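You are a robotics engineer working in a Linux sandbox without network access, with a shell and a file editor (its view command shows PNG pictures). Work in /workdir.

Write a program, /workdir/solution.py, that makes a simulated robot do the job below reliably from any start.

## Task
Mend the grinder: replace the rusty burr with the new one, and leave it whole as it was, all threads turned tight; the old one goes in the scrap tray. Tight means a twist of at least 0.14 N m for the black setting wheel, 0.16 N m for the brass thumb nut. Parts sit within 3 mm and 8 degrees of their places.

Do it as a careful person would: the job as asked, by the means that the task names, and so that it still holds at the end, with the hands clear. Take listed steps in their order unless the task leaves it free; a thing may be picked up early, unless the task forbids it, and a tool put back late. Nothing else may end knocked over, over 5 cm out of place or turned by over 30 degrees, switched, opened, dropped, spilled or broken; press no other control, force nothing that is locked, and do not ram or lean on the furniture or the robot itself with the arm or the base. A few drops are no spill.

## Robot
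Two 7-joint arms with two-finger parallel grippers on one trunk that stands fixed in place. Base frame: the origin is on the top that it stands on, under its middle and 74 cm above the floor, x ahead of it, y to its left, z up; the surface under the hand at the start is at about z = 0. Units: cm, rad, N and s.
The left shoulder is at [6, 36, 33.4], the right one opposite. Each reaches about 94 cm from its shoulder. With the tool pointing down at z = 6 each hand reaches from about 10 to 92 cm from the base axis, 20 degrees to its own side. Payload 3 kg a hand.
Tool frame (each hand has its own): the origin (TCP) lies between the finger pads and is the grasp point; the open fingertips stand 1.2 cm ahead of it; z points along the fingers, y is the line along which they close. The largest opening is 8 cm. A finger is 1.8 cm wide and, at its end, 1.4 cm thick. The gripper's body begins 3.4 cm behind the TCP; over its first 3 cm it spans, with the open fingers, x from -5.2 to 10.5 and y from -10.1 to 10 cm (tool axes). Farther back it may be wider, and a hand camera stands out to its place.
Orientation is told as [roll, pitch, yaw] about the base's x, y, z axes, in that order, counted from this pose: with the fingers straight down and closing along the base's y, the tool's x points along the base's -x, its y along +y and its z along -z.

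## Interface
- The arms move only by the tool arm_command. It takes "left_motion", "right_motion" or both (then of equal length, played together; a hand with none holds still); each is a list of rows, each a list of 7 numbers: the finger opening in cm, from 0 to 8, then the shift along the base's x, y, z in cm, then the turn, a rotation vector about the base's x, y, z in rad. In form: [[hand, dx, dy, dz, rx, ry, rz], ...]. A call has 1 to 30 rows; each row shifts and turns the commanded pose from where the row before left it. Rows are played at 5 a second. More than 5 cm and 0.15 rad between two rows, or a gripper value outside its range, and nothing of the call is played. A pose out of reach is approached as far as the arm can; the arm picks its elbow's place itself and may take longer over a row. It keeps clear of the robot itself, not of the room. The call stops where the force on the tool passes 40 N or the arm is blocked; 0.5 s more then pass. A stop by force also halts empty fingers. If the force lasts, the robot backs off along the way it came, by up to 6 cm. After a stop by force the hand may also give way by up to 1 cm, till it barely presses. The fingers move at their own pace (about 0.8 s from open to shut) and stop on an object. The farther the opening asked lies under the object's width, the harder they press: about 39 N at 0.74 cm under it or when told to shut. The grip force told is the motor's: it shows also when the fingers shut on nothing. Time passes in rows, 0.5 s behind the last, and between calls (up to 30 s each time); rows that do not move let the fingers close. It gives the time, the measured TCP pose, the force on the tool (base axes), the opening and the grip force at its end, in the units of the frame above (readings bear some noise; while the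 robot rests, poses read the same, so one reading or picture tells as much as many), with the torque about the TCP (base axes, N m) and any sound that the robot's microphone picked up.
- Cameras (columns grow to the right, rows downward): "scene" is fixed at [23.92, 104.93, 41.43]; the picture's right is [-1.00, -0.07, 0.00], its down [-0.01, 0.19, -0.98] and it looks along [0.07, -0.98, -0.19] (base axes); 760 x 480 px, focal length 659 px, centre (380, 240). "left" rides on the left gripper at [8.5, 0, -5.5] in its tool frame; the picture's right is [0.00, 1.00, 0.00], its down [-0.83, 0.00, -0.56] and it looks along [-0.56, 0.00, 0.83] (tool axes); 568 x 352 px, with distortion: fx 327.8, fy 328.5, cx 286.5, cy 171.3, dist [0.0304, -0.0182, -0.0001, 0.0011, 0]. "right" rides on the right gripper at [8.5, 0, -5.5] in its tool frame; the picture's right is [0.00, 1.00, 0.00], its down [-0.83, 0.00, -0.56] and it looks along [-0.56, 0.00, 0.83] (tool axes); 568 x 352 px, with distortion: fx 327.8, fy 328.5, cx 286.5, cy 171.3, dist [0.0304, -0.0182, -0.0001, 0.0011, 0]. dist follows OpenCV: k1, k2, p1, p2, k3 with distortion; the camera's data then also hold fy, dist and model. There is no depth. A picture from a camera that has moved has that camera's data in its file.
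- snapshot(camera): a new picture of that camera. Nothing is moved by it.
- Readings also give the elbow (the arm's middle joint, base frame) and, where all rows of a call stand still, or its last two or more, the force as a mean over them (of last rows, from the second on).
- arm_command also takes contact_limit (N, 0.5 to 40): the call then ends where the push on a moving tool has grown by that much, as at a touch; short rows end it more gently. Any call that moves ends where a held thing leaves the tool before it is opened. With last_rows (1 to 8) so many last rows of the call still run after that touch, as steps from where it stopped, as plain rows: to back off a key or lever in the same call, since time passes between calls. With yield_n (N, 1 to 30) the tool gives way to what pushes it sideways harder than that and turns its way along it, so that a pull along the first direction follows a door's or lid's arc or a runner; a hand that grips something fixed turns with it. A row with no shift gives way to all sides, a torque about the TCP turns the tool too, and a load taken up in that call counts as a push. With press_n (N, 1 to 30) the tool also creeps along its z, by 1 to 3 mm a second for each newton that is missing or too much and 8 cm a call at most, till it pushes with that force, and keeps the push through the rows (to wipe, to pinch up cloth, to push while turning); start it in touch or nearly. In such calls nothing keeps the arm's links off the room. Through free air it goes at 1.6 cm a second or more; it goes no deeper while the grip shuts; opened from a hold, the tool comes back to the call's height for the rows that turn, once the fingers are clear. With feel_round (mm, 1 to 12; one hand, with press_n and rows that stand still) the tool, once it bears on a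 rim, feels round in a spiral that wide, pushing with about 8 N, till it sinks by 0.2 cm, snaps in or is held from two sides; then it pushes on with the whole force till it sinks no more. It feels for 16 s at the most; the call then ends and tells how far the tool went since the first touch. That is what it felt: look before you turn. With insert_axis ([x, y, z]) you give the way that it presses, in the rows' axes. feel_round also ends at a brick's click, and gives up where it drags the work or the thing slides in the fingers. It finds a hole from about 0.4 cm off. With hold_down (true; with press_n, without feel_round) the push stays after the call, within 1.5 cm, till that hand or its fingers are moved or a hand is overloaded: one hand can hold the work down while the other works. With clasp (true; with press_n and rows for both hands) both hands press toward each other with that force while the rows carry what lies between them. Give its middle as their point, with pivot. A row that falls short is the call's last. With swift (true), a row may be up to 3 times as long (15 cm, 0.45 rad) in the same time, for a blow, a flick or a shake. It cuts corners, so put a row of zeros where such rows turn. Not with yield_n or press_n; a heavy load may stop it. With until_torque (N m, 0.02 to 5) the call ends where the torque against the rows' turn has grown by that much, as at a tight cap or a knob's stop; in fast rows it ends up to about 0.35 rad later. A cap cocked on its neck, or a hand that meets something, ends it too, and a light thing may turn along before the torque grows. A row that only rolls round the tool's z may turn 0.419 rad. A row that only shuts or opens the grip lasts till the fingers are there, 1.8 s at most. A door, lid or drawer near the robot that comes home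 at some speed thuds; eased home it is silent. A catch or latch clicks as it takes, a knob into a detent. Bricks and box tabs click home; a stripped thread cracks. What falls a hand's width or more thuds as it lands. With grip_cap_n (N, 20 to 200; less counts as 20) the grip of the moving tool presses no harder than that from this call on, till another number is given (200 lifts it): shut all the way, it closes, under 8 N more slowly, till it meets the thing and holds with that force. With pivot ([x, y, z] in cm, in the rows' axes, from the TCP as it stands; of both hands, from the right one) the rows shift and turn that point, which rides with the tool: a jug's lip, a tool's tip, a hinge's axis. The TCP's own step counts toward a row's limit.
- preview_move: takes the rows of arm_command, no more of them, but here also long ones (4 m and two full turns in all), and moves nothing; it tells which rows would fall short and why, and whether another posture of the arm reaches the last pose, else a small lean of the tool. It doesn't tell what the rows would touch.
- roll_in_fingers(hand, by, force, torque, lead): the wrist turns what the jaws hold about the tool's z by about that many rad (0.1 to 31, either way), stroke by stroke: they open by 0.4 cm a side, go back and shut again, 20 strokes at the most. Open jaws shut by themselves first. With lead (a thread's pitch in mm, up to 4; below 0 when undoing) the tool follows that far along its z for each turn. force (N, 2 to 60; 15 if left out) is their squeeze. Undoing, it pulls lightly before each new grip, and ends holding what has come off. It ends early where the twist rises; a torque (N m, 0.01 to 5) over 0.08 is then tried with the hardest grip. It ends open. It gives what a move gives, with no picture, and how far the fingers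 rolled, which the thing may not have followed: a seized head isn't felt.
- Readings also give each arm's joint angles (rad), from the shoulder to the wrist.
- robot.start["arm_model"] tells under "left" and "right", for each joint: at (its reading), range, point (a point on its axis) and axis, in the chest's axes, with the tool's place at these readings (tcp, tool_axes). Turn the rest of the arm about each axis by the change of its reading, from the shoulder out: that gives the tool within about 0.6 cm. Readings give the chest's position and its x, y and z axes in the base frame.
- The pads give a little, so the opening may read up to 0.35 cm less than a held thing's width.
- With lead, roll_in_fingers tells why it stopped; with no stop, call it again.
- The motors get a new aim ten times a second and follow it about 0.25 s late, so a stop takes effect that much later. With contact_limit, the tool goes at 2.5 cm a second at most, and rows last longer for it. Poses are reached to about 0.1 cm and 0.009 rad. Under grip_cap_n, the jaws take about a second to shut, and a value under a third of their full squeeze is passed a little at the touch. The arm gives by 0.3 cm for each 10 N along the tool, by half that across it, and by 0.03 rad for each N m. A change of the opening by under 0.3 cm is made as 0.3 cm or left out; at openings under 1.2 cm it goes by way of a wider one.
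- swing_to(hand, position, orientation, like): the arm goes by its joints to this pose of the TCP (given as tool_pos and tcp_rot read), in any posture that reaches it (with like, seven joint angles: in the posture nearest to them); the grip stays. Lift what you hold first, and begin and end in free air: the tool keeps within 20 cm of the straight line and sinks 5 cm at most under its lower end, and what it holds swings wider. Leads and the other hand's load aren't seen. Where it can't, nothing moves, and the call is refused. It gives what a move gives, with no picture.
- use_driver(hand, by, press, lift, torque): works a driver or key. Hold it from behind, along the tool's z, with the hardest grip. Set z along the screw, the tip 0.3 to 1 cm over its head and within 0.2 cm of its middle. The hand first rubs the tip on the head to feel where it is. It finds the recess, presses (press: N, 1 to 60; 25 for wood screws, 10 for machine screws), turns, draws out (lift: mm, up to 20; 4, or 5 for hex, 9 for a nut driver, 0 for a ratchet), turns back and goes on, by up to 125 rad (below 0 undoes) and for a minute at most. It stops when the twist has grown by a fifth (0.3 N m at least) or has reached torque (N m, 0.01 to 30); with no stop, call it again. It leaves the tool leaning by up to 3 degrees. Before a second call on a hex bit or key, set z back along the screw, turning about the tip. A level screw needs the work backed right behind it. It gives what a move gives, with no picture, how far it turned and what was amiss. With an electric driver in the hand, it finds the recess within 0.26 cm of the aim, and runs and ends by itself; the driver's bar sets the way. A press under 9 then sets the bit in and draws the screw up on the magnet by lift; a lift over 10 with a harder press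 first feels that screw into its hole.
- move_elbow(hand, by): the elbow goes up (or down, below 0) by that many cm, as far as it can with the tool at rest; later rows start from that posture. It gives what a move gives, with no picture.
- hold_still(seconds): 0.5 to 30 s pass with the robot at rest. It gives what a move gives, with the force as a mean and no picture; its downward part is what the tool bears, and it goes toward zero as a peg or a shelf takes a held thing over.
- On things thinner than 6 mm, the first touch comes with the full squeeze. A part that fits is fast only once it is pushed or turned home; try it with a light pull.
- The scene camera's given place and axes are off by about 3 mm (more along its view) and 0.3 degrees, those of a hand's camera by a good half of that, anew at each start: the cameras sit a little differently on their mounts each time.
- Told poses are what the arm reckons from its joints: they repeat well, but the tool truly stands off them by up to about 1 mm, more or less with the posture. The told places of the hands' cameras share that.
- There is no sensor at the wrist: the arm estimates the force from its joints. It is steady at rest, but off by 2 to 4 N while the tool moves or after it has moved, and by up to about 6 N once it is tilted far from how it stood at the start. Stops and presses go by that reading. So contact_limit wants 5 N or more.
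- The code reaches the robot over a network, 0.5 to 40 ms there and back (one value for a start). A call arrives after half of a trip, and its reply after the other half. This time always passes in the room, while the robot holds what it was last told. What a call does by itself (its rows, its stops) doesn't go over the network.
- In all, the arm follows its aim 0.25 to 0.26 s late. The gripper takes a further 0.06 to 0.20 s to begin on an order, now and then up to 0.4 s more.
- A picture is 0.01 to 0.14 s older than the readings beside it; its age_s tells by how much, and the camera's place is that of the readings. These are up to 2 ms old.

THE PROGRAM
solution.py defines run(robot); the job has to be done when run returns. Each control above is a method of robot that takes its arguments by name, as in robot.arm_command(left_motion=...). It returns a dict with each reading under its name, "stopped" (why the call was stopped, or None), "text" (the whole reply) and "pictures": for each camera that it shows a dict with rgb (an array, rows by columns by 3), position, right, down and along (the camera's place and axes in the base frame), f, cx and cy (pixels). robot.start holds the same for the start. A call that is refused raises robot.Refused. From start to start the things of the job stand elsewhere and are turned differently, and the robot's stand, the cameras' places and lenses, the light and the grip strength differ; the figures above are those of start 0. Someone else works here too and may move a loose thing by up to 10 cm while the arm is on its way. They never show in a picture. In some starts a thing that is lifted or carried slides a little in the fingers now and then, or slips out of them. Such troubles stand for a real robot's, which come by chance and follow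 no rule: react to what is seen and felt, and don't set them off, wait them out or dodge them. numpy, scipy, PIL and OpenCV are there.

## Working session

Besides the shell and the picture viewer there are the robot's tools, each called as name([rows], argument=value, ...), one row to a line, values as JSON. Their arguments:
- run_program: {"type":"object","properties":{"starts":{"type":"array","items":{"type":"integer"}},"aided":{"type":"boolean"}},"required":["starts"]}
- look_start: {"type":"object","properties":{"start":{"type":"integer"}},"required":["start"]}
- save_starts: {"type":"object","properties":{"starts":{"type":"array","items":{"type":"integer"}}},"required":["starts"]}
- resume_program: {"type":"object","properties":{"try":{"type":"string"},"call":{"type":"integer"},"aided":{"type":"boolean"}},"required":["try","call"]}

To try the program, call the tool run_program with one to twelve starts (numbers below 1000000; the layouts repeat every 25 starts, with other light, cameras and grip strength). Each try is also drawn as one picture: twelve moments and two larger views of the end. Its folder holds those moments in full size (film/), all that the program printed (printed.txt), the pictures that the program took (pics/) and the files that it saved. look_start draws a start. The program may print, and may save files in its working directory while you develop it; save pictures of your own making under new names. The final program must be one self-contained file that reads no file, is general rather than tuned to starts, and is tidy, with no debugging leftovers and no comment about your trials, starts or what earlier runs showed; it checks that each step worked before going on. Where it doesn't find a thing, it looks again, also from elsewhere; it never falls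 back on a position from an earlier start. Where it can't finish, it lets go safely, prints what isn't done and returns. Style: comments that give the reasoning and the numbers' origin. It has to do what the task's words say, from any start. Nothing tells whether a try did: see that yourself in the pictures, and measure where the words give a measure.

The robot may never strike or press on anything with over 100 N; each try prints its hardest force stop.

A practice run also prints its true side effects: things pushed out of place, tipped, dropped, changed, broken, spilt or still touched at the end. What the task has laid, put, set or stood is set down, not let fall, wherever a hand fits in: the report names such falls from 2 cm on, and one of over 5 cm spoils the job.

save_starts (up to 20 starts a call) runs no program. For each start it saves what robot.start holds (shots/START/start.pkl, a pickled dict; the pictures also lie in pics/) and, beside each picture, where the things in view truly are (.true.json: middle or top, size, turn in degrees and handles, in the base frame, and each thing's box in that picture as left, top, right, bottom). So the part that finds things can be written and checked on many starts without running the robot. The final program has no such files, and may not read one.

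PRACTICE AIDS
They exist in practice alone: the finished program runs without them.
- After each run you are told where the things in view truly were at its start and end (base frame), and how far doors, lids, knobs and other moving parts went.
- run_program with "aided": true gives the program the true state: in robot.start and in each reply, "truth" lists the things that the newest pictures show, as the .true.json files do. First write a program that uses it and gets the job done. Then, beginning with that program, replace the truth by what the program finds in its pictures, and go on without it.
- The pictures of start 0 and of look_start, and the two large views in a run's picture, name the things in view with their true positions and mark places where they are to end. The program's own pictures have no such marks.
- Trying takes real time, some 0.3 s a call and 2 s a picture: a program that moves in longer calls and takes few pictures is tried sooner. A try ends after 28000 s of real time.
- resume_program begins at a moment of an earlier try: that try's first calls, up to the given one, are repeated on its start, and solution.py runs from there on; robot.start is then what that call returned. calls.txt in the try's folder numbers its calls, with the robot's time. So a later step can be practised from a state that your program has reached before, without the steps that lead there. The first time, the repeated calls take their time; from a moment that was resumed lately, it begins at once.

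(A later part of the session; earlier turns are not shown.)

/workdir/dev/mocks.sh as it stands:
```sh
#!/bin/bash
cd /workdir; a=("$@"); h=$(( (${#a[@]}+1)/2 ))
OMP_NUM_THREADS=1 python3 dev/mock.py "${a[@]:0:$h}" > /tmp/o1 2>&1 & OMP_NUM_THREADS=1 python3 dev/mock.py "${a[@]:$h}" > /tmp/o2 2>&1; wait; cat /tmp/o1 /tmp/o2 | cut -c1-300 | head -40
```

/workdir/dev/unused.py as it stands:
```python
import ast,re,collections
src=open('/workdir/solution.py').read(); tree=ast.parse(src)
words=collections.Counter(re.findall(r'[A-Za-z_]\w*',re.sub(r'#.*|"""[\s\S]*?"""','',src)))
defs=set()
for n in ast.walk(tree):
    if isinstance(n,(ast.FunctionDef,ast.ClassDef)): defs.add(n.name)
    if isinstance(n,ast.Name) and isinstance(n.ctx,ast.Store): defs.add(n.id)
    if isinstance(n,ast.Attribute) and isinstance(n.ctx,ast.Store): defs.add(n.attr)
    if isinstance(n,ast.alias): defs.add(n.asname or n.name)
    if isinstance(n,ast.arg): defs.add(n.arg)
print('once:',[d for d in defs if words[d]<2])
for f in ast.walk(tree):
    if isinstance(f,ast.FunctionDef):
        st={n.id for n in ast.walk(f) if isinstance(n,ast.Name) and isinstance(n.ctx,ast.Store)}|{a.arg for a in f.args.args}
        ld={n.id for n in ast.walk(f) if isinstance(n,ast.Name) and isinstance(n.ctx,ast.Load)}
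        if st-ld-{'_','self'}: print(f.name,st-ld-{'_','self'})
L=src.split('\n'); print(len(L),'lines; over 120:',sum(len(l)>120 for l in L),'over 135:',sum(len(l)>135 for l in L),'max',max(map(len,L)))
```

```bash
cd /workdir && sed -n 580,843p dev/src/e_job.py
```

```text
        slack = slack_of(1.0, 0.0 if thing.round else 0.15)
        starts = [(place + shift, turn) for shift in grid((0, 0), 1.0, 0.5)]  # small rims are only met from close by
        if fit(thing, [view], slack, others) < SEEN and fit_best(thing, [view], starts, slack / 2, others) < SEEN:
            thing.place, thing.turn = place, turn
            raise Lost(f'the {thing.name} is not where it was', thing)
        self.restack()

    def see_load(self, arm, part):
        """Set right where the part sits in the fingers, and where the grinder stands under it."""
        view = arm.look()
        part.follow(arm)
        place, (x, y, _) = part.place, arm.turn.T
        # It cannot move sideways between the fingers; but it seems to, by as much as the camera sits off its told place.
        sideways = 0.05 if arm is self.mechanic else 0.35
        slack = np.array([[*0.5 * x, 0, 0, 0], [*sideways * y, 0, 0, 0], *slack_of(0.0, 0.0 if part.round else 0.2)])
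        tipping = 0.08 * np.append(np.cross(y, place - arm.tcp), y)
        # One picture cannot tell a slide along the fingers from one across them: a part that has slid is gripped anew.
        if fit(part, [view], np.vstack([slack, tipping])) < SEEN or np.linalg.norm(np.cross(part.place - place, y)) > 0.25:
            raise Lost(f'the {part.name} has slid in the fingers')
        part.follow(arm)
        fit(part, [view], slack)
        part.hold(arm)
        self.see(arm, self.grinder, view)

    def look_at(self, arm, point, distance, lean, swing=0.0):
        """A list of one picture with the point in its middle, or of none if the hand cannot get there."""
        room = self.room(arm, arm.opening)
        # The camera's place and line of sight in the tool's axes, from the task.
        target = np.array([8.5, 0, -5.5]) + distance * np.array([-0.56, 0, 0.83])
        rated = []
        for yaw, less in itertools.product(YAWS, (0.0, 0.3, -0.3)):
            pose = arm.make_pose(point - Pose(UP, yaw, lean - less).turn @ target, yaw, lean - less)
            rated.append((room.merit(pose) - 5 * abs(less) - 0.7 * abs(abs(pose.yaw - arm.pose.yaw) - swing), pose))
        return next(([arm.look()] for pose in self.ranked(arm, rated)[:4] if self.travel(arm, pose)), [])

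    def overviews(self, arm, near):
        """Pictures from above, one by one: of a place, and then of the table round it."""
        rings = near + np.vstack([circle(20, 0, count=8), circle(42, 0, count=12)])
        for station in (near, near, *rings[self.table.gap(rings) > 2]):
            yield from self.look_at(arm, station, 38, STRAIGHT_DOWN, 1.2 * (station is near))

    def search(self, thing):
        """Find a thing that has been moved or has fallen, with one hand's camera and then the other's."""
        if thing in self.parts and thing.mounted:
            thing = self.grinder
        near = thing.place * [1, 1, 0]
        if thing in self.parts and apart(near, self.grinder.place) < 2.5 and self.is_on_shaft(thing):
            return
        for arm in (self.working, self.other(self.working)):
            self.use(arm)
            if (self.search_part if thing in self.parts else self.search_stand)(arm, thing, near):
                return
        raise Stuck(f'the {thing.name} is nowhere to be seen')

    def is_on_shaft(self, part):
        """Whether a part that slipped over the shaft has slid down it; the hand is still above."""
        view = self.working.look()
        part.stand(self.grinder.place + (part.seat + part.entry) * UP, part.yaw)
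        edges = fit(part, [view], slack_of(0.15, 0.0 if part.round else 0.3, 0.3), [self.grinder])
        part.mounted, part.rise = edges > SEEN + 0.1 and colour_share(part, [view]) > 0.3, part.entry
        self.restack()
        return part.mounted

    def search_stand(self, arm, thing, near):
        """Find the grinder, the tray or the board; each looks alike from four sides."""
        yaw = thing.yaw
        views = []
        for view in self.overviews(arm, near):
            views.append(view)
            if find(thing, views, grid(near, 14, 1.5), level_turns(TURN / 4), self.things(thing)) > FOUND:
                thing.stand(thing.place, yaw + wrap(thing.yaw - yaw, TURN / 4))
                self.restack()
                return True
            thing.stand(near, yaw)
        return False

    def lumps(self, part, views, spots):
        """How much the pictures suggest that a part lies on each of the spots."""
        known = [other for other in self.parts if other.mounted or other in self.things(part)]
        middles, found, seen = spots + 0.43 * part.width * UP, 0.0, 0.1
        for view in views:
            scores, shown = lump_scores(view, middles, part, known)
            shown *= ~view.hidden(middles, [self.grinder]) & ~self.table.hides(view.camera()[0], middles)
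            found, seen = found + shown * scores, seen + shown
        return found / seen

    def search_part(self, arm, part, near):
        """Find a loose part: go over each lump on the table that is no known thing, and see if it is that."""
        spots = grid(near, 60, 0.5)
        beside = np.abs((spots - self.grinder.place) @ self.grinder.turn)[:, :2].max(1)
        possible = (self.table.gap(spots) > 0.5) & (np.abs(beside - 6) > 0.8)  # not in a wall, nor on the grinder's edge
        for post, radius in [(np.zeros(3), 5)] + [(other.shoulder, 9) for other in self.arms]:
            possible &= np.hypot(*(spots - post).T[:2]) > radius
        spots, views = self.on_floor(spots[possible]), []
        for view in self.overviews(arm, near):
            views.append(view)
            scores = self.lumps(part, views, spots)
            for spot in [spots[index] for index in peaks(scores, spots, 2, part.width) if scores[index] > LUMP]:
                close = sum((self.look_at(arm, spot + UP, 18, lean) for lean in (STRAIGHT_DOWN, 0.0)), [])
                about = np.linalg.norm(spots - spot, axis=1) < 0.7 * part.width
                again = self.lumps(part, close + views[-1:], spots[about])
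                if close and again.max() > LUMP and self.identify(part, close, spots[about][np.argmax(again)]):
                    return True
                spots = spots[~about]
        return False

    def identify(self, part, views, spot):
        """Whether the lump on a spot is that part; if so, note how it lies."""
        for view in views:
            view.blank_edges(self.things(part))
        trial = replace(part)
        propped = np.linalg.norm(self.clutter(part) - spot, axis=1).min() < np.ptp(part.shape.cloud[:, 0])
        edges = recognise(trial, views, spot, self.things(part, self.tray, self.board), bool(propped))
        if edges < SEEN or edges + 0.3 * colour_share(trial, views) < KNOWN:
            return False
        # The wheel's faces look alike, so they are taken to point as they last did; the nut's hole is underneath.
        if ((part is self.wheel and trial.turn[:, 2] @ part.turn[:, 2] < 0)
                or (part is self.nut and trial.round and shows_hole(trial, views) != trial.fallen)):
            trial.turn_over()
        if part is self.hopper and not trial.fallen:  # only its bridge shows its yaw, and that looks alike from both ends
            spins = [(trial.place, turn_about(UP, part.yaw + angle)) for angle in np.linspace(-1.5, 1.5, 21)]
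            fit_best(trial, views, spins, slack_of(0.02, 0.1))
        part.place, part.turn = trial.place, trial.turn
        return True

    def survey(self):
        """Photograph the table with both hands from high up, and from further stations till all is found."""
        for arm in self.arms:
            arm.opening = 8.0
            arm.move(arm.pose.at_height(HIGH))
        stations = [(30, 24, HIGH, 0.15, 0.17), (26, 15, 40, 0.0, STRAIGHT_DOWN),  # x, y, z, yaw and lean of the left hand
                    (38, 30, HIGH, 0.6, 0.4), (40, 16, HIGH, -0.3, 0.3), (30, 18, 40, 0.4, 0.4)]
        views = []
        for count, (x, y, z, yaw, lean) in enumerate(stations):
            for arm in sorted(self.arms, key=lambda arm: -arm.outward * arm.tcp[1]):  # the one with the freer way first
                arm.play(arm.arc(arm.pose, Pose(np.array([x, arm.outward * y, z], float), arm.outward * yaw, lean)))
            views += [arm.look() for arm in self.arms]
            if count and self.read_survey(views) and (not self.missing or count == len(stations) - 1):
                break
        else:
            raise Stuck('the grinder, the tray and the board of spares do not all show')
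        # Turning the hand needs the arm half stretched, so the one farther from the grinder works on it.
        self.mechanic = min(self.arms, key=lambda arm: abs(apart(arm.shoulder, self.grinder.place) - 56))
        self.rest(self.other(self.mechanic))
        self.working = self.mechanic
        if not self.calibrate(self.mechanic):
            self.search(self.grinder)
            self.use(self.mechanic)
            if not self.calibrate(self.mechanic):
                raise Stuck('the grinder does not show where it was found')

    def read_survey(self, views):
        """Place the things by the pictures; True if the three large ones show well."""
        self.table = Table(views)
        stands = self.grinder, self.tray, self.board
        self.grinder.shape = BODY.carrying(HOPPER, self.hopper.seat).carrying(NUT, self.nut.seat)
        merits = [find(thing, views, self.table.places(2), level_turns(TURN / 4), stands[:count])
                  for count, thing in enumerate(stands)]
        self.restack()
        self.find_crank_side(views)
        on_board = [(place, np.eye(3)) for place in grid(self.board.place, 4.2, 0.7, 0.6)]
        self.missing = [self.new] * int(fit_best(self.new, views, on_board, slack_of(0.6), [self.grinder]) < SEEN)
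        self.table.wall_in(self.things(), [(0, 0)] + [arm.shoulder for arm in self.arms])
        return min(merits) > FOUND

    def find_crank_side(self, views):
        """The body looks alike from four sides; its yaw is to be that of the side with the crank."""
        poses = [(self.grinder.place, turn @ self.grinder.turn) for turn in level_turns(TURN, TURN / 4)]
        fit_best(self.grinder, views, poses, slack_of(0.2, 0.03))
        self.restack()

    def calibrate(self, arm):
        """Look at the grinder from all round; True if the views agree, which they do only with the camera's true mount."""
        first, last = self.stroke(arm, self.nut)
        views = []
        for z, share in ((27, 0.75), (27, 0.25), (21, 1.0), (21, 0.5), (21, 0.0)):
            if self.travel(arm, Pose(self.grinder.place + z * UP, first + share * (last - first))):
                views.append(arm.look())
        for size in (1.0, 0.3):
            if not views or fit(self.grinder, views, slack_of(size, size / 5), learn_mount=True) < SEEN - 0.1 * size:
                arm.mount[:] = 0.0
                return False
        self.restack()
        return True

    def inspect(self, arm):
        """Look the stack over from two sides, and give the angle by which the crank is out of line."""
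        arm.open(8.0)
        views = sum((self.look_at(arm, self.wheel.place, 24, 0.0, swing) for swing in (0.0, 1.5)), [])
        if fit(self.grinder, views, slack_of(0.3, 0.05)) < SEEN:
            raise Stuck('the grinder does not look whole')
        stack = [part for part in self.parts if part.mounted]
        self.grinder.shape = BODY  # its yaw is to come from the body alone
        fit(self.grinder, views, slack_of(0.05, 0.04), stack)
        self.restack()
        for part in (self.hopper, self.nut, self.crank):  # the burr and the wheel lie hidden under these
            quality = fit(part, views, slack_of(0.02, 0.0 if part.round else 0.2, 0.4), stack)
            if quality < SEEN or abs(part.place[2] - part.seat) > 0.3:  # the task allows 3 mm
                raise Stuck(f'the {part.name} does not sit in its place')
        askew = wrap(self.crank.yaw - self.grinder.yaw)
        self.restack()
        return askew

    def straighten_crank(self, arm, askew):
        """Ease the nut, so that the crank lies loose but still level; turn it back; tighten again."""
        crank = replace(self.crank, turn=turn_about(UP, askew) @ self.crank.turn)
        room = self.room(arm, self.nut.opening, self.grinder)
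        # The farther out it is held, the finer it can be turned: by the knob if there is room, else across the bar.
        poses = [arm.make_pose(crank.world(crank.handles[0]), yaw) for yaw in YAWS]
        poses += [arm.make_pose(crank.world(np.array([x, 0, crank.grip])), crank.yaw + hold) for x in (2.6, 3.5, 4.4) for hold in (0, np.pi)]
        poses = self.ranked(arm, [(room.merit(pose) + 2 * apart(pose.tcp, crank.place), pose) for pose in poses])
        if not poses:
            raise NoWay('there is no room to turn the crank')
        self.reach_for(arm, self.nut, self.ranked(arm, self.rate_grasps(arm, self.nut, False))[:4])
        self.twist(arm, self.nut, -0.8, self.nut.squeeze)  # the twist builds up over the last 0.5 to 0.8 rad
        try:
            self.withdraw(arm)
            pose = self.travel_to_best(arm, poses, lambda z: SHAFT_TOP + 4.5)
            arm.settle(pose)
            arm.grip(crank if apart(pose.tcp, crank.place) > 5 else replace(crank, width=1.28), 20.0)
            back = 0.02 - askew  # a degree too far, as tightening takes that back
            arm.settle(Pose(crank.place + turn_about(UP, back) @ (pose.tcp - crank.place), pose.yaw + back))
        finally:
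            self.withdraw(arm)
            self.reach_for(arm, self.nut, self.ranked(arm, self.rate_grasps(arm, self.nut, False)))
            self.screw_down(arm, self.nut)
            self.withdraw(arm)

    def check(self):
        """The crank's square hole has 6 degrees of play, and the nut may drag it through that as it comes down."""
        arm = self.mechanic
        self.use(arm)
        for tries_left in range(4, -1, -1):
            askew = self.inspect(arm)
            if abs(askew) * self.crank.handles[0][0] < 0.3:  # even the knob is within the task's 3 mm
                return
            if tries_left:
                self.straighten_crank(arm, askew)
        raise Stuck(f'the crank stays {abs(np.degrees(askew)):.0f} degrees out of line')

    def let_go(self):
        """Leave things safe: stand down whatever is held, if need be right below, and lift the hands clear."""
        def lower(arm):
            if arm.load:
                arm.move(arm.pose.at_height(1.5), 0.4, contact_limit=6)

        for arm, action in itertools.product(self.arms, (self.stand_down, lower, self.withdraw)):
            try:
                action(arm)
            except (Lost, Stuck, self.robot.Refused) as trouble:
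                print(f'While letting go: {trouble}.')


def run(robot):
    job = Job(robot)
    steps = list(job.steps())
    for done, (_, step) in enumerate(steps):
        try:
            step()
        except Exception as trouble:  # whatever it is, nothing is to be left hanging in the fingers
            job.let_go()
            print(f'Stopped: {trouble}.  Not done: ' + '; '.join(name for name, _ in steps[done:]) + '.')
            return
    print('The grinder is mended.')
```

```bash
cd /workdir && DROP=0.025 SEED=3 timeout 570 dev/mocks.sh 25 26 27 28 30 33 35 38 39 42 44 45 2>&1 | cut -c1-260 | tail -40
```

```text
(no output)
```

```bash
cd /workdir && ps aux | grep -E "mock|python" | grep -v grep | head; echo ---; cat /tmp/o1 /tmp/o2 | cut -c1-300 | head -20; echo ---; ls -lt /tmp/mock*.txt | head -14
```

```text
---
---
-rw-r--r-- 1 agent agent 1851 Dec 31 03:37 /tmp/mock27.txt
-rw-r--r-- 1 agent agent 2704 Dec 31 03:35 /tmp/mock39.txt
-rw-r--r-- 1 agent agent 2586 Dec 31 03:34 /tmp/mock26.txt
-rw-r--r-- 1 agent agent 2077 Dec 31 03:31 /tmp/mock25.txt
-rw-r--r-- 1 agent agent  944 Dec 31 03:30 /tmp/mock38.txt
-rw-r--r-- 1 agent agent 1109 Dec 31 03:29 /tmp/mock35.txt
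-rw-r--r-- 1 agent agent  901 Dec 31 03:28 /tmp/mock122.txt
-rw-r--r-- 1 agent agent  679 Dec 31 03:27 /tmp/mock36.txt
-rw-r--r-- 1 agent agent  681 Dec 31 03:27 /tmp/mock49.txt
-rw-r--r-- 1 agent agent  679 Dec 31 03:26 /tmp/mock46.txt
-rw-r--r-- 1 agent agent  679 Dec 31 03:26 /tmp/mock34.txt
-rw-r--r-- 1 agent agent  679 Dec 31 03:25 /tmp/mock45.txt
-rw-r--r-- 1 agent agent  679 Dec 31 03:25 /tmp/mock33.txt
-rw-r--r-- 1 agent agent  679 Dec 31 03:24 /tmp/mock44.txt
```

```bash
cd /workdir && for n in 25 26 27 35 38 39; do echo "== $n"; cut -c1-170 /tmp/mock$n.txt | tail -22; done; python3 dev/unused.py
```

```text
== 25
[265] Trying again: the setting wheel slipped out of the fingers.
   recognise 279 setting wheel q 1.01 views 2 at [36.5 31.9  0.7] tilt 0 yaw 1; true [36.4, 31.9, 0.6] 180 -76 edges 0.73
   DROP ('setting', [46, 39], 90)
   stop 293 put on the setting wheel tight the held thing left the tool
[293] Trying again: the setting wheel slipped out of the fingers.
   recognise 307 setting wheel q 1.10 views 2 at [46.  39.2  1.6] tilt 90 yaw -93; true [45.9, 39.2, 1.5] 90 88 edges 0.82
[339] Trying again: the setting wheel needs a fresh look.
   recognise 353 setting wheel q 1.05 views 2 at [42.1 13.5  0.7] tilt 0 yaw -1; true [42.1, 13.5, 0.6] 180 -75 edges 0.77
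[384] Trying again: the setting wheel slides over its thread, so it is upside down.
[393] Trying again: the setting wheel needs a fresh look.
   recognise 407 setting wheel q 1.06 views 2 at [39.  11.   0.7] tilt 0 yaw -1; true [39.0, 11.0, 0.6] 180 -90 edges 0.77
[426] Trying again: the setting wheel needs a fresh look.
   recognise 440 setting wheel q 1.08 views 2 at [27.3 -2.6  1.6] tilt 90 yaw 119; true [27.3, -2.6, 1.5] 90 -60 edges 0.80
[460] Trying again: the setting wheel needs a fresh look.
   recognise 474 setting wheel q 1.06 views 2 at [39.1 10.6  0.7] tilt 0 yaw -1; true [39.1, 10.6, 0.6] 0 -75 edges 0.78
[548] The setting wheel is tight, at 0.30 N m.
[550] put on the setting wheel tight ok t=668 call 550 r
[574] put on the crank ok t=693 call 574 r
[657] The thumb nut is tight, at 0.30 N m.
[659] put on the thumb nut tight ok t=815 call 659 r
[667] check the work ok t=821 call 667 r
[667] DONE cpu 172
== 26
   recognise 362 setting wheel q 1.10 views 2 at [ 17.5 -18.4   0.7] tilt 0 yaw -0; true [17.5, -18.5, 0.6] 0 35 edges 0.81
   DROP ('setting', [10, -20], 90)
   stop 378 put on the setting wheel tight the held thing left the tool
[378] Trying again: the setting wheel slipped out of the fingers.
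   recognise 394 setting wheel q 1.09 views 2 at [ 10.4 -20.4   1.5] tilt 90 yaw -55; true [10.4, -20.4, 1.5] 90 -55 edges 0.81
[413] Trying again: the setting wheel needs a fresh look.
   recognise 426 setting wheel q 1.08 views 2 at [ 12.6 -12.2   1.6] tilt 90 yaw -15; true [12.6, -12.2, 1.5] 90 -15 edges 0.80
[447] Trying again: the setting wheel needs a fresh look.
   recognise 460 setting wheel q 1.07 views 2 at [ 13.3 -15.7   0.7] tilt 0 yaw 0; true [13.3, -15.7, 0.6] 0 45 edges 0.79
[534] The setting wheel is tight, at 0.30 N m.
[536] put on the setting wheel tight ok t=661 call 536 l
[560] put on the crank ok t=687 call 560 l
   DROP ('thumb n', [30, -23], 90)
   stop 575 put on the thumb nut tight the held thing left the tool
[575] Trying again: the thumb nut slipped out of the fingers.
   recognise 590 thumb nut q 0.95 views 2 at [ 29.8 -22.6   1.2] tilt 90 yaw -153; true [29.8, -22.6, 1.2] 90 -152 edges 0.65
[609] Trying again: the thumb nut needs a fresh look.
   recognise 623 thumb nut q 0.98 views 2 at [ 30.7 -24.8   1. ] tilt 0 yaw 1; true [30.6, -24.8, 1.0] 0 150 edges 0.68
[706] The thumb nut is tight, at 0.30 N m.
[708] put on the thumb nut tight ok t=868 call 708 l
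[716] check the work ok t=874 call 716 l
[716] DONE cpu 213
== 27
   recognise 230 new burr q 0.96 views 2 at [10.9 -8.1  1.1] tilt 180 yaw -180; true [10.9, -8.1, 1.1] 180 -150 edges 0.67
   DROP ('new bur', [5, -18], 180)
   stop 245 put on the new burr the held thing left the tool
[245] Trying again: the new burr slipped out of the fingers.
   recognise 260 new burr q 0.97 views 2 at [  5.2 -18.3   1.1] tilt 180 yaw 177; true [5.2, -18.2, 1.1] 180 8 edges 0.67
[294] Trying again: the new burr needs a fresh look.
   recognise 308 new burr q 0.99 views 2 at [24.3 17.8  1.7] tilt 90 yaw -120; true [24.3, 17.8, 1.7] 90 -120 edges 0.69
[327] Trying again: the new burr needs a fresh look.
   recognise 341 new burr q 0.98 views 2 at [24.  14.1  1.4] tilt 0 yaw 1; true [24.0, 14.1, 1.4] 0 -90 edges 0.68
   DROP ('new bur', [23, 18], 0)
   stop 355 put on the new burr the held thing left the tool
[355] Trying again: the new burr slipped out of the fingers.
   recognise 369 new burr q 0.98 views 2 at [23.2 18.   1.4] tilt 0 yaw 0; true [23.2, 18.0, 1.4] 0 -53 edges 0.68
[394] put on the new burr ok t=485 call 394 r
[429] put on the hopper ok t=531 call 429 l
[503] The setting wheel is tight, at 0.30 N m.
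[505] put on the setting wheel tight ok t=637 call 505 l
[529] put on the crank ok t=664 call 529 l
[612] The thumb nut is tight, at 0.30 N m.
[614] put on the thumb nut tight ok t=786 call 614 l
[622] check the work ok t=792 call 622 l
[622] DONE cpu 168
== 35
[33] find the things ok t=42 call 33 r
[88] take off the thumb nut ok t=128 call 88 r
   DROP ('crank', [17, 1], 90)
   stop 102 take off the crank the held thing left the tool
[102] Trying again: the crank slipped out of the fingers.
   recognise 116 crank q 0.95 views 2 at [17.   1.1  1.1] tilt 86 yaw 144; true [16.9, 1.1, 1.2] 90 144 edges 0.66
[136] Trying again: the crank needs a fresh look.
   recognise 150 crank q 1.01 views 2 at [18.2 -2.7  1.8] tilt 2 yaw -123; true [18.1, -2.7, 1.7] 2 -123 edges 0.71
[150] take off the crank ok t=183 call 150 r
[196] take off the setting wheel ok t=256 call 196 r
[217] take off the hopper ok t=281 call 217 r
[239] put the rusty burr in the tray ok t=310 call 239 r
[274] put on the new burr ok t=358 call 274 l
[309] put on the hopper ok t=401 call 309 r
[383] The setting wheel is tight, at 0.30 N m.
[385] put on the setting wheel tight ok t=503 call 385 r
[409] put on the crank ok t=527 call 409 r
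[493] The thumb nut is tight, at 0.30 N m.
[495] put on the thumb nut tight ok t=648 call 495 r
[503] check the work ok t=654 call 503 r
[503] DONE cpu 84
== 38
[33] find the things ok t=41 call 33 r
[87] take off the thumb nut ok t=126 call 87 r
[108] take off the crank ok t=147 call 108 r
[154] take off the setting wheel ok t=221 call 154 r
[175] take off the hopper ok t=247 call 175 r
[197] put the rusty burr in the tray ok t=278 call 197 r
[232] put on the new burr ok t=325 call 232 l
   DROP ('hopper', [38, 18], 0)
   stop 257 put on the hopper the held thing left the tool
[257] Trying again: the hopper slipped out of the fingers.
   recognise 271 hopper q 1.00 views 2 at [37.9 18.   3.4] tilt 0 yaw -110; true [37.9, 18.1, 3.4] 0 70 edges 0.71
[296] put on the hopper ok t=392 call 296 r
[370] The setting wheel is tight, at 0.30 N m.
[372] put on the setting wheel tight ok t=494 call 372 r
[396] put on the crank ok t=519 call 396 r
[479] The thumb nut is tight, at 0.30 N m.
[481] put on the thumb nut tight ok t=638 call 481 r
[489] check the work ok t=644 call 489 r
[489] DONE cpu 50
== 39
   recognise 392 crank q 0.97 views 2 at [ 34.7 -19.1   1.2] tilt 87 yaw 68; true [34.7, -19.1, 1.2] 90 69 edges 0.68
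[413] Trying again: the crank needs a fresh look.
   recognise 427 crank q 1.01 views 2 at [ 34.5 -27.7   1.7] tilt 2 yaw -77; true [34.5, -27.7, 1.7] 2 -77 edges 0.71
   DROP ('crank', [36, -27], 161)
   stop 441 put on the crank the held thing left the tool
[441] Trying again: the crank slipped out of the fingers.
   recognise 455 crank q 0.94 views 2 at [ 36.1 -27.4   1.4] tilt 161 yaw -41; true [36.1, -27.4, 1.4] 161 -41 edges 0.65
[474] Trying again: the crank needs a fresh look.
   recognise 488 crank q 0.97 views 2 at [ 36.1 -19.9   1.2] tilt 86 yaw 47; true [36.1, -19.9, 1.2] 90 47 edges 0.69
   DROP ('crank', [42, -17], 76)
   stop 501 put on the crank the held thing left the tool
[501] Trying again: the crank slipped out of the fingers.
   recognise 515 crank q 0.97 views 2 at [ 42.1 -17.1   1.5] tilt 79 yaw 176; true [42.1, -17.1, 1.5] 76 175 edges 0.67
[534] Trying again: the crank needs a fresh look.
   recognise 548 crank q 0.96 views 2 at [ 34.4 -23.9   1.5] tilt 79 yaw -75; true [34.5, -24.0, 1.5] 76 -75 edges 0.67
[567] Trying again: the crank needs a fresh look.
   recognise 581 crank q 0.99 views 2 at [ 35.1 -19.3   1.7] tilt 2 yaw -107; true [35.1, -19.3, 1.7] 2 -107 edges 0.70
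[605] put on the crank ok t=691 call 605 l
[688] The thumb nut is tight, at 0.30 N m.
[690] put on the thumb nut tight ok t=810 call 690 l
[698] check the work ok t=816 call 698 l
[698] DONE cpu 313
once: ['__getattr__']
run {'SPY'}
1999 lines; over 120: 49 over 135: 10 max 272
```

```bash
cd /workdir && cat dev/src/a_head.py && cat dev/src/d_arm.py
```

```text
"""Mend the spice grinder: change its rusty burr for the new one.

From the top down the shaft carries a thumb nut, the crank, the setting wheel, the hopper and
the burr.  They are taken off in that order and stood on the table, the rusty burr goes into
the scrap tray, and the stack is built up again on the new burr and screwed tight.

Lengths are in cm, angles in rad, forces in N and twists in N m, all in the base frame.
"""
import itertools
from dataclasses import dataclass, replace

import cv2
import numpy as np
from scipy import ndimage
from scipy.linalg import block_diag
from scipy.sparse.csgraph import dijkstra
from scipy.spatial import ConvexHull
from scipy.spatial.transform import Rotation

UP = np.array([0.0, 0.0, 1.0])
TURN = 2 * np.pi


class Stuck(Exception):
    """The job cannot go on."""


class Lost(Exception):
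    """A step has failed and is to be tried afresh, after a search for the thing, if one is named."""

    def __init__(self, message, thing=None):
        super().__init__(message)
        self.thing = thing


class NoWay(Lost):
    """An arm cannot get to where it was meant to go."""


def turn_about(axis, angle):
    return Rotation.from_rotvec(np.asarray(axis, float) * angle).as_matrix()


def heading(angle):
    return np.array([np.cos(angle), np.sin(angle), 0.0])


def wrap(angle, period=TURN):
    return (angle + period / 2) % period - period / 2


def unit(vector):
    return vector / max(np.linalg.norm(vector), 1e-9)


def apart(a, b):
    """Distance between two points as seen from above."""
    return float(np.hypot(a[0] - b[0], a[1] - b[1]))


# ------------------------------------------------------------------------------------------------
# Arms
# ------------------------------------------------------------------------------------------------

TOOL_DOWN = np.diag([-1.0, 1.0, -1.0])  # the tool's axes at roll = pitch = yaw = 0
ROW_TURN = 0.14  # a row may turn 0.15 rad ...
ROW_ROLL = 0.418  # ... or 0.419 rad if it only rolls about the tool's z
CALL_ROWS = 30
HIGH = 46.0  # the hands start at up to this height, so the room is free there
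LEANS = (-0.7, 1.15)  # the hand leans no farther, to keep the wrist off the table


@dataclass
class Pose:
    """A pose of the tool.  Its fingers always close along a level line.

    yaw is the heading of the side that faces away from the camera; it counts on past a half
    turn, as the wrist does.  lean tips the gripper's body toward that side and so lifts the camera.
    """
    tcp: np.ndarray
    yaw: float
    lean: float = 0.0

    @property
    def turn(self):
        return turn_about(UP, self.yaw) @ turn_about([0, 1, 0], self.lean) @ TOOL_DOWN

    def near(self, other):
        return np.linalg.norm(self.tcp - other.tcp) + abs(self.yaw - other.yaw) + abs(self.lean - other.lean) < 0.01

    def shifted(self, shift):
        return Pose(self.tcp + shift, self.yaw, self.lean)

    def at_height(self, z):
        return self.shifted((z - self.tcp[2]) * UP)


class Arm:
    """One arm: its readings, what it can reach, and its moves."""

    def __init__(self, robot, side):
        self.robot, self.side = robot, side
        self.outward = 1.0 if side == 'left' else -1.0
        self.reply = robot.start
        self.load = None  # the part in the fingers
        self.span = 0.0  # the width at which they last shut
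        self.mishaps = []  # the poses at which the present step has failed
        self.mount = np.zeros(6)  # shift and turn by which the camera sits off its told place
        self.cast = None  # the camera's colour cast
        self.opening = min(self.reading('width'), 8.0)
        model = robot.start['arm_model'][side]
        shoulder, elbow, wrist = np.array(model['point'])[[0, 3, 4]]
        tool_z = self.turn[:, 2]
        self.shoulder = shoulder + robot.start['chest position']
        self.upper_arm = np.linalg.norm(elbow - shoulder)
        self.forearm = np.linalg.norm(wrist - elbow)
        self.hand_length = (model['tcp'] - wrist) @ tool_z
        self.wrist_offset = np.linalg.norm(np.cross(model['tcp'] - wrist, tool_z))
        self.roll_middle = np.mean(model['range'][6])
        self.roll_span = np.ptp(model['range'][6]) / 2
        self.resume()

    def reading(self, name):
        return self.reply[f'{self.side}_{name}']

    @property
    def tcp(self):
        return np.array(self.reading('tool_pos'))

    @property
    def turn(self):
        return Rotation.from_euler('xyz', self.reading('tcp_rot')).as_matrix() @ TOOL_DOWN

    def resume(self):
        """Count on from the measured pose, as the robot does after a stop."""
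        self.aim = self.tcp, self.turn
        x, y, z = self.turn.T
        yaw = np.arctan2(-y[0], y[1])
        self.pose = self.make_pose(self.tcp, yaw, np.arctan2(x[2], -z[2]))

    def bearing(self, point):
        return np.arctan2(point[1] - self.shoulder[1], point[0] - self.shoulder[0])

    def middle_yaw(self, point):
        """The yaw that has joint 7 in the middle of its range."""
        return self.bearing(point) + self.outward * self.roll_middle

    def make_pose(self, tcp, yaw, lean=0.0):
        """The pose with its yaw counted the way round that the wrist can get there."""
        middle = self.middle_yaw(tcp)
        return Pose(np.array(tcp, float), middle + wrap(yaw - middle), lean)

    def posture(self, pose):
        """Roughly: elbow, wrist and flange with the elbow up, and the least slack of the joints (rad).

        The wrist's centre lies beside the tool's axis, toward the forearm, and the forearm's
        slope follows from the wrist's centre; a few rounds settle both.  Joint 6 bends 0.58 rad
        past straight, so the wrist keeps its side till the forearm is about that much steeper.
        """
        x, _, z = pose.turn.T
        flange = pose.tcp - self.hand_length * z
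        along = heading(self.bearing(flange))
        for _ in range(4):
            beside = unit(along - (along @ z) * z)
            wrist = flange - self.wrist_offset * beside
            span = np.linalg.norm(wrist - self.shoulder)
            corner = (span ** 2 + self.forearm ** 2 - self.upper_arm ** 2) / (2 * span * self.forearm)
            slope = np.arcsin((wrist[2] - self.shoulder[2]) / span) - np.arccos(np.clip(corner, -1, 1))
            out = heading(self.bearing(wrist))
            along = np.cos(slope + 0.3) * out + np.sin(slope + 0.3) * UP
        elbow = wrist - self.forearm * (np.cos(slope) * out + np.sin(slope) * UP)
        # Joint 7 follows the yaw, and makes up for joint 5 where the wrist bends to the side.
        # Short of range for either, the arm would swing its elbow out and down, onto the table.
        roll = self.outward * (pose.yaw - self.middle_yaw(flange))
        aside = wrap(-self.outward * np.arctan2(np.cross(beside, -x) @ z, -beside @ x) - self.roll_middle - roll)
        slack = min(self.roll_span - max(abs(roll), abs(roll + aside)), 2.3 - abs(aside),
                    np.arccos(np.clip(along @ z, -1, 1)) - 0.1,  # joint 6's stop
                    (span - 21) / 10,  # the elbow's stop, at about 20 cm from the shoulder
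                    (self.upper_arm + self.forearm - 0.7 - span) / 6)  # stretched out
        return np.array([elbow, wrist, flange]), slack

    def line(self, goal, step):
        """Poses on the straight way from the last asked pose to the goal."""
        start = self.pose
        swing = np.hypot(goal.yaw - start.yaw, goal.lean - start.lean)
        count = int(max(np.linalg.norm(goal.tcp - start.tcp) / step, swing / ROW_TURN)) + 1
        return [Pose(start.tcp + k * (goal.tcp - start.tcp), start.yaw + k * (goal.yaw - start.yaw),
                     start.lean + k * (goal.lean - start.lean))
                for k in np.arange(1, count + 1) / count]

    def polar(self, pose):
        """A pose as reach and bearing from the shoulder, height, yaw and lean."""
        return np.array([apart(pose.tcp, self.shoulder), self.bearing(pose.tcp), pose.tcp[2], pose.yaw, pose.lean])

    def from_polar(self, reach, bearing, z, yaw, lean=0.0):
        return Pose(self.shoulder * [1, 1, 0] + reach * heading(bearing) + z * UP, yaw, lean)

    def arc(self, start, goal, step=4.0):
        """Poses on a curve round the shoulder; unlike a line it never cuts in toward the arm."""
        a, b = self.polar(start), self.polar(goal)
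        length = np.linalg.norm((b - a)[:3] * [1, max(a[0], b[0]), 1])
        count = int(max(length / step, np.linalg.norm((b - a)[3:]) / ROW_TURN)) + 1
        return [self.from_polar(*values) for values in np.linspace(a, b, count + 1)[1:]]

    def rows(self, poses):
        """Rows through the poses, rounded as the robot rounds them, and the aim they end at."""
        (tcp, turn), rows = self.aim, []
        for pose in poses:
            shift = np.round(pose.tcp - tcp, 2)
            swing = np.round(Rotation.from_matrix(pose.turn @ turn.T).as_rotvec(), 3)
            tcp, turn = tcp + shift, turn_about(swing, 1) @ turn
            rows.append([self.opening, *shift, *swing])
        return rows, (tcp, turn)

    def can_play(self, poses):
        """Ask the robot whether it could follow the poses; it knows its own body best."""
        poses = poses[::-(len(poses) // CALL_ROWS + 1)][::-1]
        reply = self.robot.preview_move(**{f'{self.side}_motion': np.array(self.rows(poses)[0]).tolist()})
        return f'{self.side} hand would fall short' not in reply

    def command(self, rows, **options):
        """Play rows; True if they ran to their end.  Raises Lost if the load has gone."""
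        self.reply = self.robot.arm_command(**{f'{self.side}_motion': np.array(rows, float).tolist()}, **options)
        stopped = self.reply['stopped']
        if stopped or 'press_n' in options:
            self.resume()
        if self.load and self.reading('width') < self.span / 2:
            lost, self.load = self.load, None
            lost.follow(self)
            raise Lost(f'the {lost.name} slipped out of the fingers', lost)
        return not stopped

    def play(self, poses, **options):
        for first in range(0, len(poses), CALL_ROWS):
            batch = poses[first:first + CALL_ROWS]
            rows, self.aim = self.rows(batch)
            self.pose = batch[-1]
            if not self.command(rows, **options):
                return False
        return True

    def move(self, goal, step=3.0, **options):
        return self.play(self.line(goal, step), **options)

    def shift(self, by, step=3.0, **options):
        return self.move(self.pose.shifted(by), step, **options)

    def settle(self, goal):
        """Go to a pose close by, and trim off the millimetre by which the arm may miss it."""
        self.move(goal, 1.0)
        for _ in range(2):
            miss = goal.tcp - self.tcp
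            if np.linalg.norm(miss[:2]) < 0.025 and abs(miss[2]) < 0.06:
                break
            self.shift(miss)

    def stretch_out(self, bearing, z):
        """Reach out level, with the shoulder facing the hand and the upper arm leaning toward it."""
        tcp = self.from_polar(60, bearing, z, bearing).tcp
        self.reply = self.robot.swing_to(hand=self.side, position=tcp.tolist(), orientation=[0, 0, float(bearing)],
                                         like=[float(-self.outward * bearing), 0.1, 0, 1.6, 0, 1.3, 0])
        self.resume()

    def raise_elbow(self):
        """The arm lets its elbow drift outward, or swings it there at a tight spot; posture() has it up."""
        if np.linalg.norm(self.posture(self.pose)[0][0] - self.reading('elbow')) > 9:
            self.reply = self.robot.move_elbow(hand=self.side, by=30)

    def look(self):
        return View(self.robot.snapshot(camera=self.side)['pictures'][self.side], self)

    def open(self, opening):
        self.load, self.opening = None, opening
        self.command([[opening] + [0] * 6])

    def release(self):
        self.open(min(self.reading('width') + 1.0, 8.0))

    def grip(self, part, squeeze=40.0):
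        """Shut the fingers on a part with at most that force."""
        self.opening = 0.0
        self.command([[0] * 7], grip_cap_n=squeeze)
        self.span = self.reading('width')
        # The pads give by 0.35 cm at most; a fallen part may be caught anywhere, but is nowhere under 1.2 cm.
        if self.span < 0.8 or (abs(self.span - part.width) > 0.35 and not part.tumbled):
            raise Lost(f'the fingers did not shut on the {part.name}', part)

    def roll(self, yaw, rise=0.0):
        """Roll the upright tool about its own axis to a yaw, in the longest rows allowed."""
        count = int(abs(yaw - self.pose.yaw) / ROW_ROLL) + 1
        turns = np.diff(np.round(np.linspace(0, yaw - self.pose.yaw, count + 1), 3))
        rises = np.diff(np.round(np.linspace(0, rise, count + 1), 2))
        self.aim = self.aim[0] + rises.sum() * UP, turn_about(UP, turns.sum()) @ self.aim[1]
        self.pose = Pose(self.pose.tcp + rises.sum() * UP, self.pose.yaw + turns.sum())
        return self.command([[self.opening, 0, 0, dz, 0, 0, a] for dz, a in zip(rises, turns)])

    def feel_down(self, reach, force):
        """Press the load down and feel round in a spiral (reach in mm) till it finds its hole."""
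        self.command([[0] * 7] * 2, press_n=force, feel_round=reach, insert_axis=[0, 0, -1])


def hand_boxes(opening):
    """The gripper as boxes in the tool's axes: rows of (lower corner, upper corner)."""
    gap = opening / 2
    boxes = [[(-2.1, -10.2, -5.0), (2.1, 10.2, -3.4)],  # the palm's narrow front
             [(-3.2, -10.4, -10.5), (3.2, 10.4, -4.8)],  # its body
             [(-5.2, -3.0, -10.0), (-3.0, 3.0, -4.3)],  # the box on its back
             [(7.0, -2.5, -9.0), (10.6, 2.5, -3.6)],  # the camera
             [(3.0, -2.5, -11.5), (9.5, 2.5, -6.5)]]  # the camera's bracket
    for side in (-1, 1):
        for thick, z0, z1 in ((1.4, -1.0, 1.2), (2.7, -3.4, -1.0)):  # a finger's end and its root
            y0, y1 = sorted([side * gap, side * (gap + thick)])
            boxes.append([(-0.95, y0, z0), (0.95, y1, z1)])
    return np.array(boxes)


def hand_corners(opening):
    return np.array([corner for box in hand_boxes(opening) for corner in itertools.product(*box.T)])


def hand_depth(ups):
    """How far the gripper reaches under the TCP, with a millimetre to spare, given the way up in its axes."""
    return 0.1 - (hand_corners(0.0) @ ups.T).min(0)


def landing_leans(part):
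    """Leans at which to set a held part down, and how far from upright each leaves it.

    The first raises it most, the second just enough to tip it the same way, and the third is the
    easiest for the arm.  The camera on one side and the box on the other limit the lean near the
    table; a fallen part is let go of from up to 1.2 cm if that is what it takes.
    """
    leans = np.append(np.linspace(*LEANS, 60), np.clip(part.upright_lean(), *LEANS))
    ups = np.column_stack([np.sin(leans), 0 * leans, -np.cos(leans)])
    falls = np.maximum(hand_depth(ups) - part.depth(ups), 0)
    tilts = np.arccos(np.clip(ups @ part.in_hand[1][:, 2], -1, 1))
    heights = part.depth(ups) + ups @ (part.in_hand[0] + part.in_hand[1] @ part.shape.cloud.mean(0))  # of its middle
    costs = (np.maximum(tilts - 0.3, 0) + 0.2 * tilts + 0.08 * falls + 0.02 * heights + 0.01 * np.abs(leans),
             np.abs(leans - 0.2) + 10 * part.resting_tilt(tilts + 0.05), np.abs(leans - 0.2))
    best = [np.argmin(np.where(falls < 1.2, cost, np.inf)) for cost in costs]
    return leans[best], tilts[best]


def trunk_balls(working, idle):
    """The robot's post, the arms' bases and the idle upper arm as balls: rows of (x, y, z, radius)."""
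    balls = [(0, 0, 3, 5.2), (1.5, 0, 9, 5), (-6, 0, 10, 5)]
    balls += [(-0.23 * (z - 10), 0, z, 3.2) for z in range(14, 80, 4)]
    for arm, height in ((working, 30), (idle, 70)):
        x, y, _ = arm.shoulder
        balls += [(x, y, z, 6) for z in range(15, height, 5)] + [(x - 9, y, 2, 9)]
        # The foot, with the margin that the robot keeps from it: 11 cm round up to 15 cm high.
        balls += [(*point, 3.5) for z in (2, 7, 11.5) for point in circle(7.5, z, count=14) + [x, y, 0]]
        side = heading(arm.bearing(arm.tcp) + np.pi / 2)
        balls += [(*(arm.shoulder + k * side), 6.2) for k in (-7.5, -4, 0, 4, 7.5)]
    return np.array(balls, float)


class Room:
    """How much room one arm has at a pose, among balls that stand for all else."""

    PLENTY = 4.0
    THICKNESS = np.array([[5.5], [6.0], [6.0], [5.0], [4.5], [4.0], [6.0]])  # the radii of the links

    def __init__(self, arm, balls, opening, load=None):
        self.corners = hand_corners(opening)
        self.bodies = [(np.zeros(3), np.eye(3), hand_boxes(opening))]  # place and axes on the tool, and boxes in those axes
        if load:
            self.bodies.append((*load.in_hand, np.array([[corners.min(0), corners.max(0)] for corners in load.shape.corners])))
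        self.arm, self.balls = arm, balls

    def clearance(self, pose):
        """The least gap to anything, in cm; below zero if the pose is out of reach."""
        (elbow, wrist, flange), slack = self.arm.posture(pose)
        turn = pose.turn
        if slack < 0.1 or pose.tcp[2] + (self.corners @ turn[2]).min() < -0.05:
            return 10 * min(slack - 0.1, 0.0) - 0.1
        centres, radii = self.balls[:, :3], self.balls[:, 3]
        gaps = [self.PLENTY]
        near = np.linalg.norm(centres - pose.tcp, axis=1) - radii < 21
        for place, axes, boxes in self.bodies if near.any() else ():
            local = (((centres[near] - pose.tcp) @ turn - place) @ axes)[:, None]
            outside = np.maximum(np.maximum(boxes[:, 0] - local, local - boxes[:, 1]), 0)
            gaps.append((np.sqrt((outside ** 2).sum(2).min(1)) - radii[near]).min())
        # The forearm reaches round the wrist on the trunk's side, 13 cm out; when the elbow drifts,
        # that bulge swings back by up to 0.4 rad.
        z = turn[:, 2]
        bulge = wrist + 8.5 * self.arm.outward * unit(np.cross(z, flange - wrist))
        swung = flange + turn_about(z, 0.4 * self.arm.outward) @ (bulge - flange)
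        # The elbow's housing reaches 11 cm to each side, and it drifts outward and down by some 6 cm.
        aside = self.arm.outward * heading(self.arm.bearing(wrist) + TURN / 4)
        ends = np.array([(pose.tcp - 15 * z, flange - 4 * z), (flange, wrist), (wrist, elbow),
                         (wrist, bulge), (bulge, swung), (bulge, (wrist + elbow) / 2),
                         (elbow - 5 * aside, elbow + 10 * aside - 3 * UP)])
        runs, offsets = ends[:, 1] - ends[:, 0], centres - ends[:, :1]
        along = (offsets @ runs[..., None])[..., 0]
        shares = np.clip(along / (runs ** 2).sum(1)[:, None], 0, 1)
        squares = (offsets ** 2).sum(2) - 2 * shares * along + shares ** 2 * (runs ** 2).sum(1)[:, None]
        return min(*gaps, (np.sqrt(np.abs(squares)) - radii - self.THICKNESS).min())

    def merit(self, pose):
        """Rates a pose to work at, coming from above: room counts first, then slack in the joints."""
        gap = self.clearance(pose)
        for rise in (4, 8):
            if gap > 0.2:
                gap = min(gap, self.clearance(pose.shifted(rise * UP)))
        if gap <= 0.2:
            return -np.inf
        return 2 * np.sqrt(gap) + 3 * min(self.arm.posture(pose)[1], 0.6)


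class Route:
    """The clear ways of a hand from where it is to a goal, each as a list of corners."""

    def __init__(self, arm, room, goal):
        self.arm, self.room, self.start, self.goal = arm, room, arm.pose, goal
        self.tightest = min(room.clearance(self.start) - 0.05, 0.2)

    def clear(self, a, b):
        """A way keeps 0.9 cm from things, and 0.2 cm over its ends; it may leave a start that is tighter."""
        for pose in self.arm.arc(a, b, 2.0)[::-1]:
            over = min(apart(pose.tcp, self.start.tcp) + 5 * abs(pose.yaw - self.start.yaw),
                       apart(pose.tcp, self.goal.tcp) + 5 * abs(pose.yaw - self.goal.yaw)) < 1.0
            leaving = np.linalg.norm(pose.tcp - self.start.tcp) < 5.0 and self.tightest < 0.2
            if self.room.clearance(pose) < (self.tightest if leaving else 0.2 if over else 0.9):
                return False
        return True

    def plain(self):
        """Ways up, across and down, short ones first.

        Across is either straight round the shoulder, with the hand turning early, evenly or late,
        or by a detour that swings nearer to the shoulder or farther from it.
        """
        arm, start, goal, ways = self.arm, self.start, self.goal, []
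        low, high = sorted([start.tcp[2], goal.tcp[2]])
        bearing, sweep = arm.bearing(start.tcp), arm.bearing(goal.tcp) - arm.bearing(start.tcp)
        detours = [[], [Pose(goal.tcp, start.yaw + sweep, start.lean)], [Pose(start.tcp, goal.yaw - sweep, goal.lean)]]
        for reach, roll in itertools.product((32, 40, 48), np.linspace(start.yaw, goal.yaw - sweep, 3)):
            detours.append([arm.from_polar(reach, bearing + k * sweep, 0, roll + k * sweep) for k in (0.2, 0.8)])
            detours.append([arm.from_polar(reach, (bearing + sweep / 2) / 2, 0, roll + sweep / 2)])
        for z in (*np.arange(high, max(high, HIGH) + 0.1, 3.0), *np.arange(high - 3, max(low, 20), -3.0)):
            for detour in detours:
                corners = [pose.at_height(z) for pose in (start, *detour, goal)]
                length = sum(apart(a.tcp, b.tcp) for a, b in zip(corners, corners[1:]))
                ways.append((length + 2 * abs(z - high) + 5 * len(detour), [start, *corners, goal]))
        for _, corners in sorted(ways, key=lambda way: way[0]):
            if all(self.clear(a, b) for a, b in list(zip(corners, corners[1:]))[::-1]):
                yield corners

    def winding(self):
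        """Ways through a net of free poses, strewn round both ends and between them, for tight places."""
        ends = np.array([self.arm.polar(self.start), self.arm.polar(self.goal)])
        scale = np.array([1, 45, 1, 10, 15])  # about how far the hand moves for each
        dice = np.random.default_rng(0)
        shares = dice.uniform(-0.5, 1.5, (900, 1)).clip(0, 1)
        strewn = ends[0] + shares * (ends[1] - ends[0]) + dice.normal(0, 1, (900, 5)) * dice.uniform(1, 14, (900, 1)) / scale
        strewn[:, 2] += dice.uniform(0, 1, 900) ** 3 * (HIGH - strewn[:, 2])
        free = (node for node in strewn if node[2] > 6 and self.room.clearance(self.arm.from_polar(*node)) > 1.5)
        nodes = np.array([*ends, *itertools.islice(free, 250)])
        poses = [self.arm.from_polar(*node) for node in nodes]
        costs = 3 + np.linalg.norm((nodes[:, None] - nodes) * scale, axis=2) ** 1.2
        checked = set()
        for _ in range(300):  # take the shortest way, and strike out its first hop that is not clear
            before = dijkstra(costs, indices=1, return_predecessors=True)[1]
            if before[0] < 0:
                return
            way = [0]
            while way[-1] != 1:
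                way.append(before[way[-1]])
            for a, b in zip(way, way[1:]):
                if (a, b) not in checked and not self.clear(poses[a], poses[b]):
                    break
                checked.add((a, b))
            else:
                yield [poses[index] for index in way]
                a, b = way[len(way) // 2 - 1], way[len(way) // 2]
            costs[a, b] = costs[b, a] = np.inf
```

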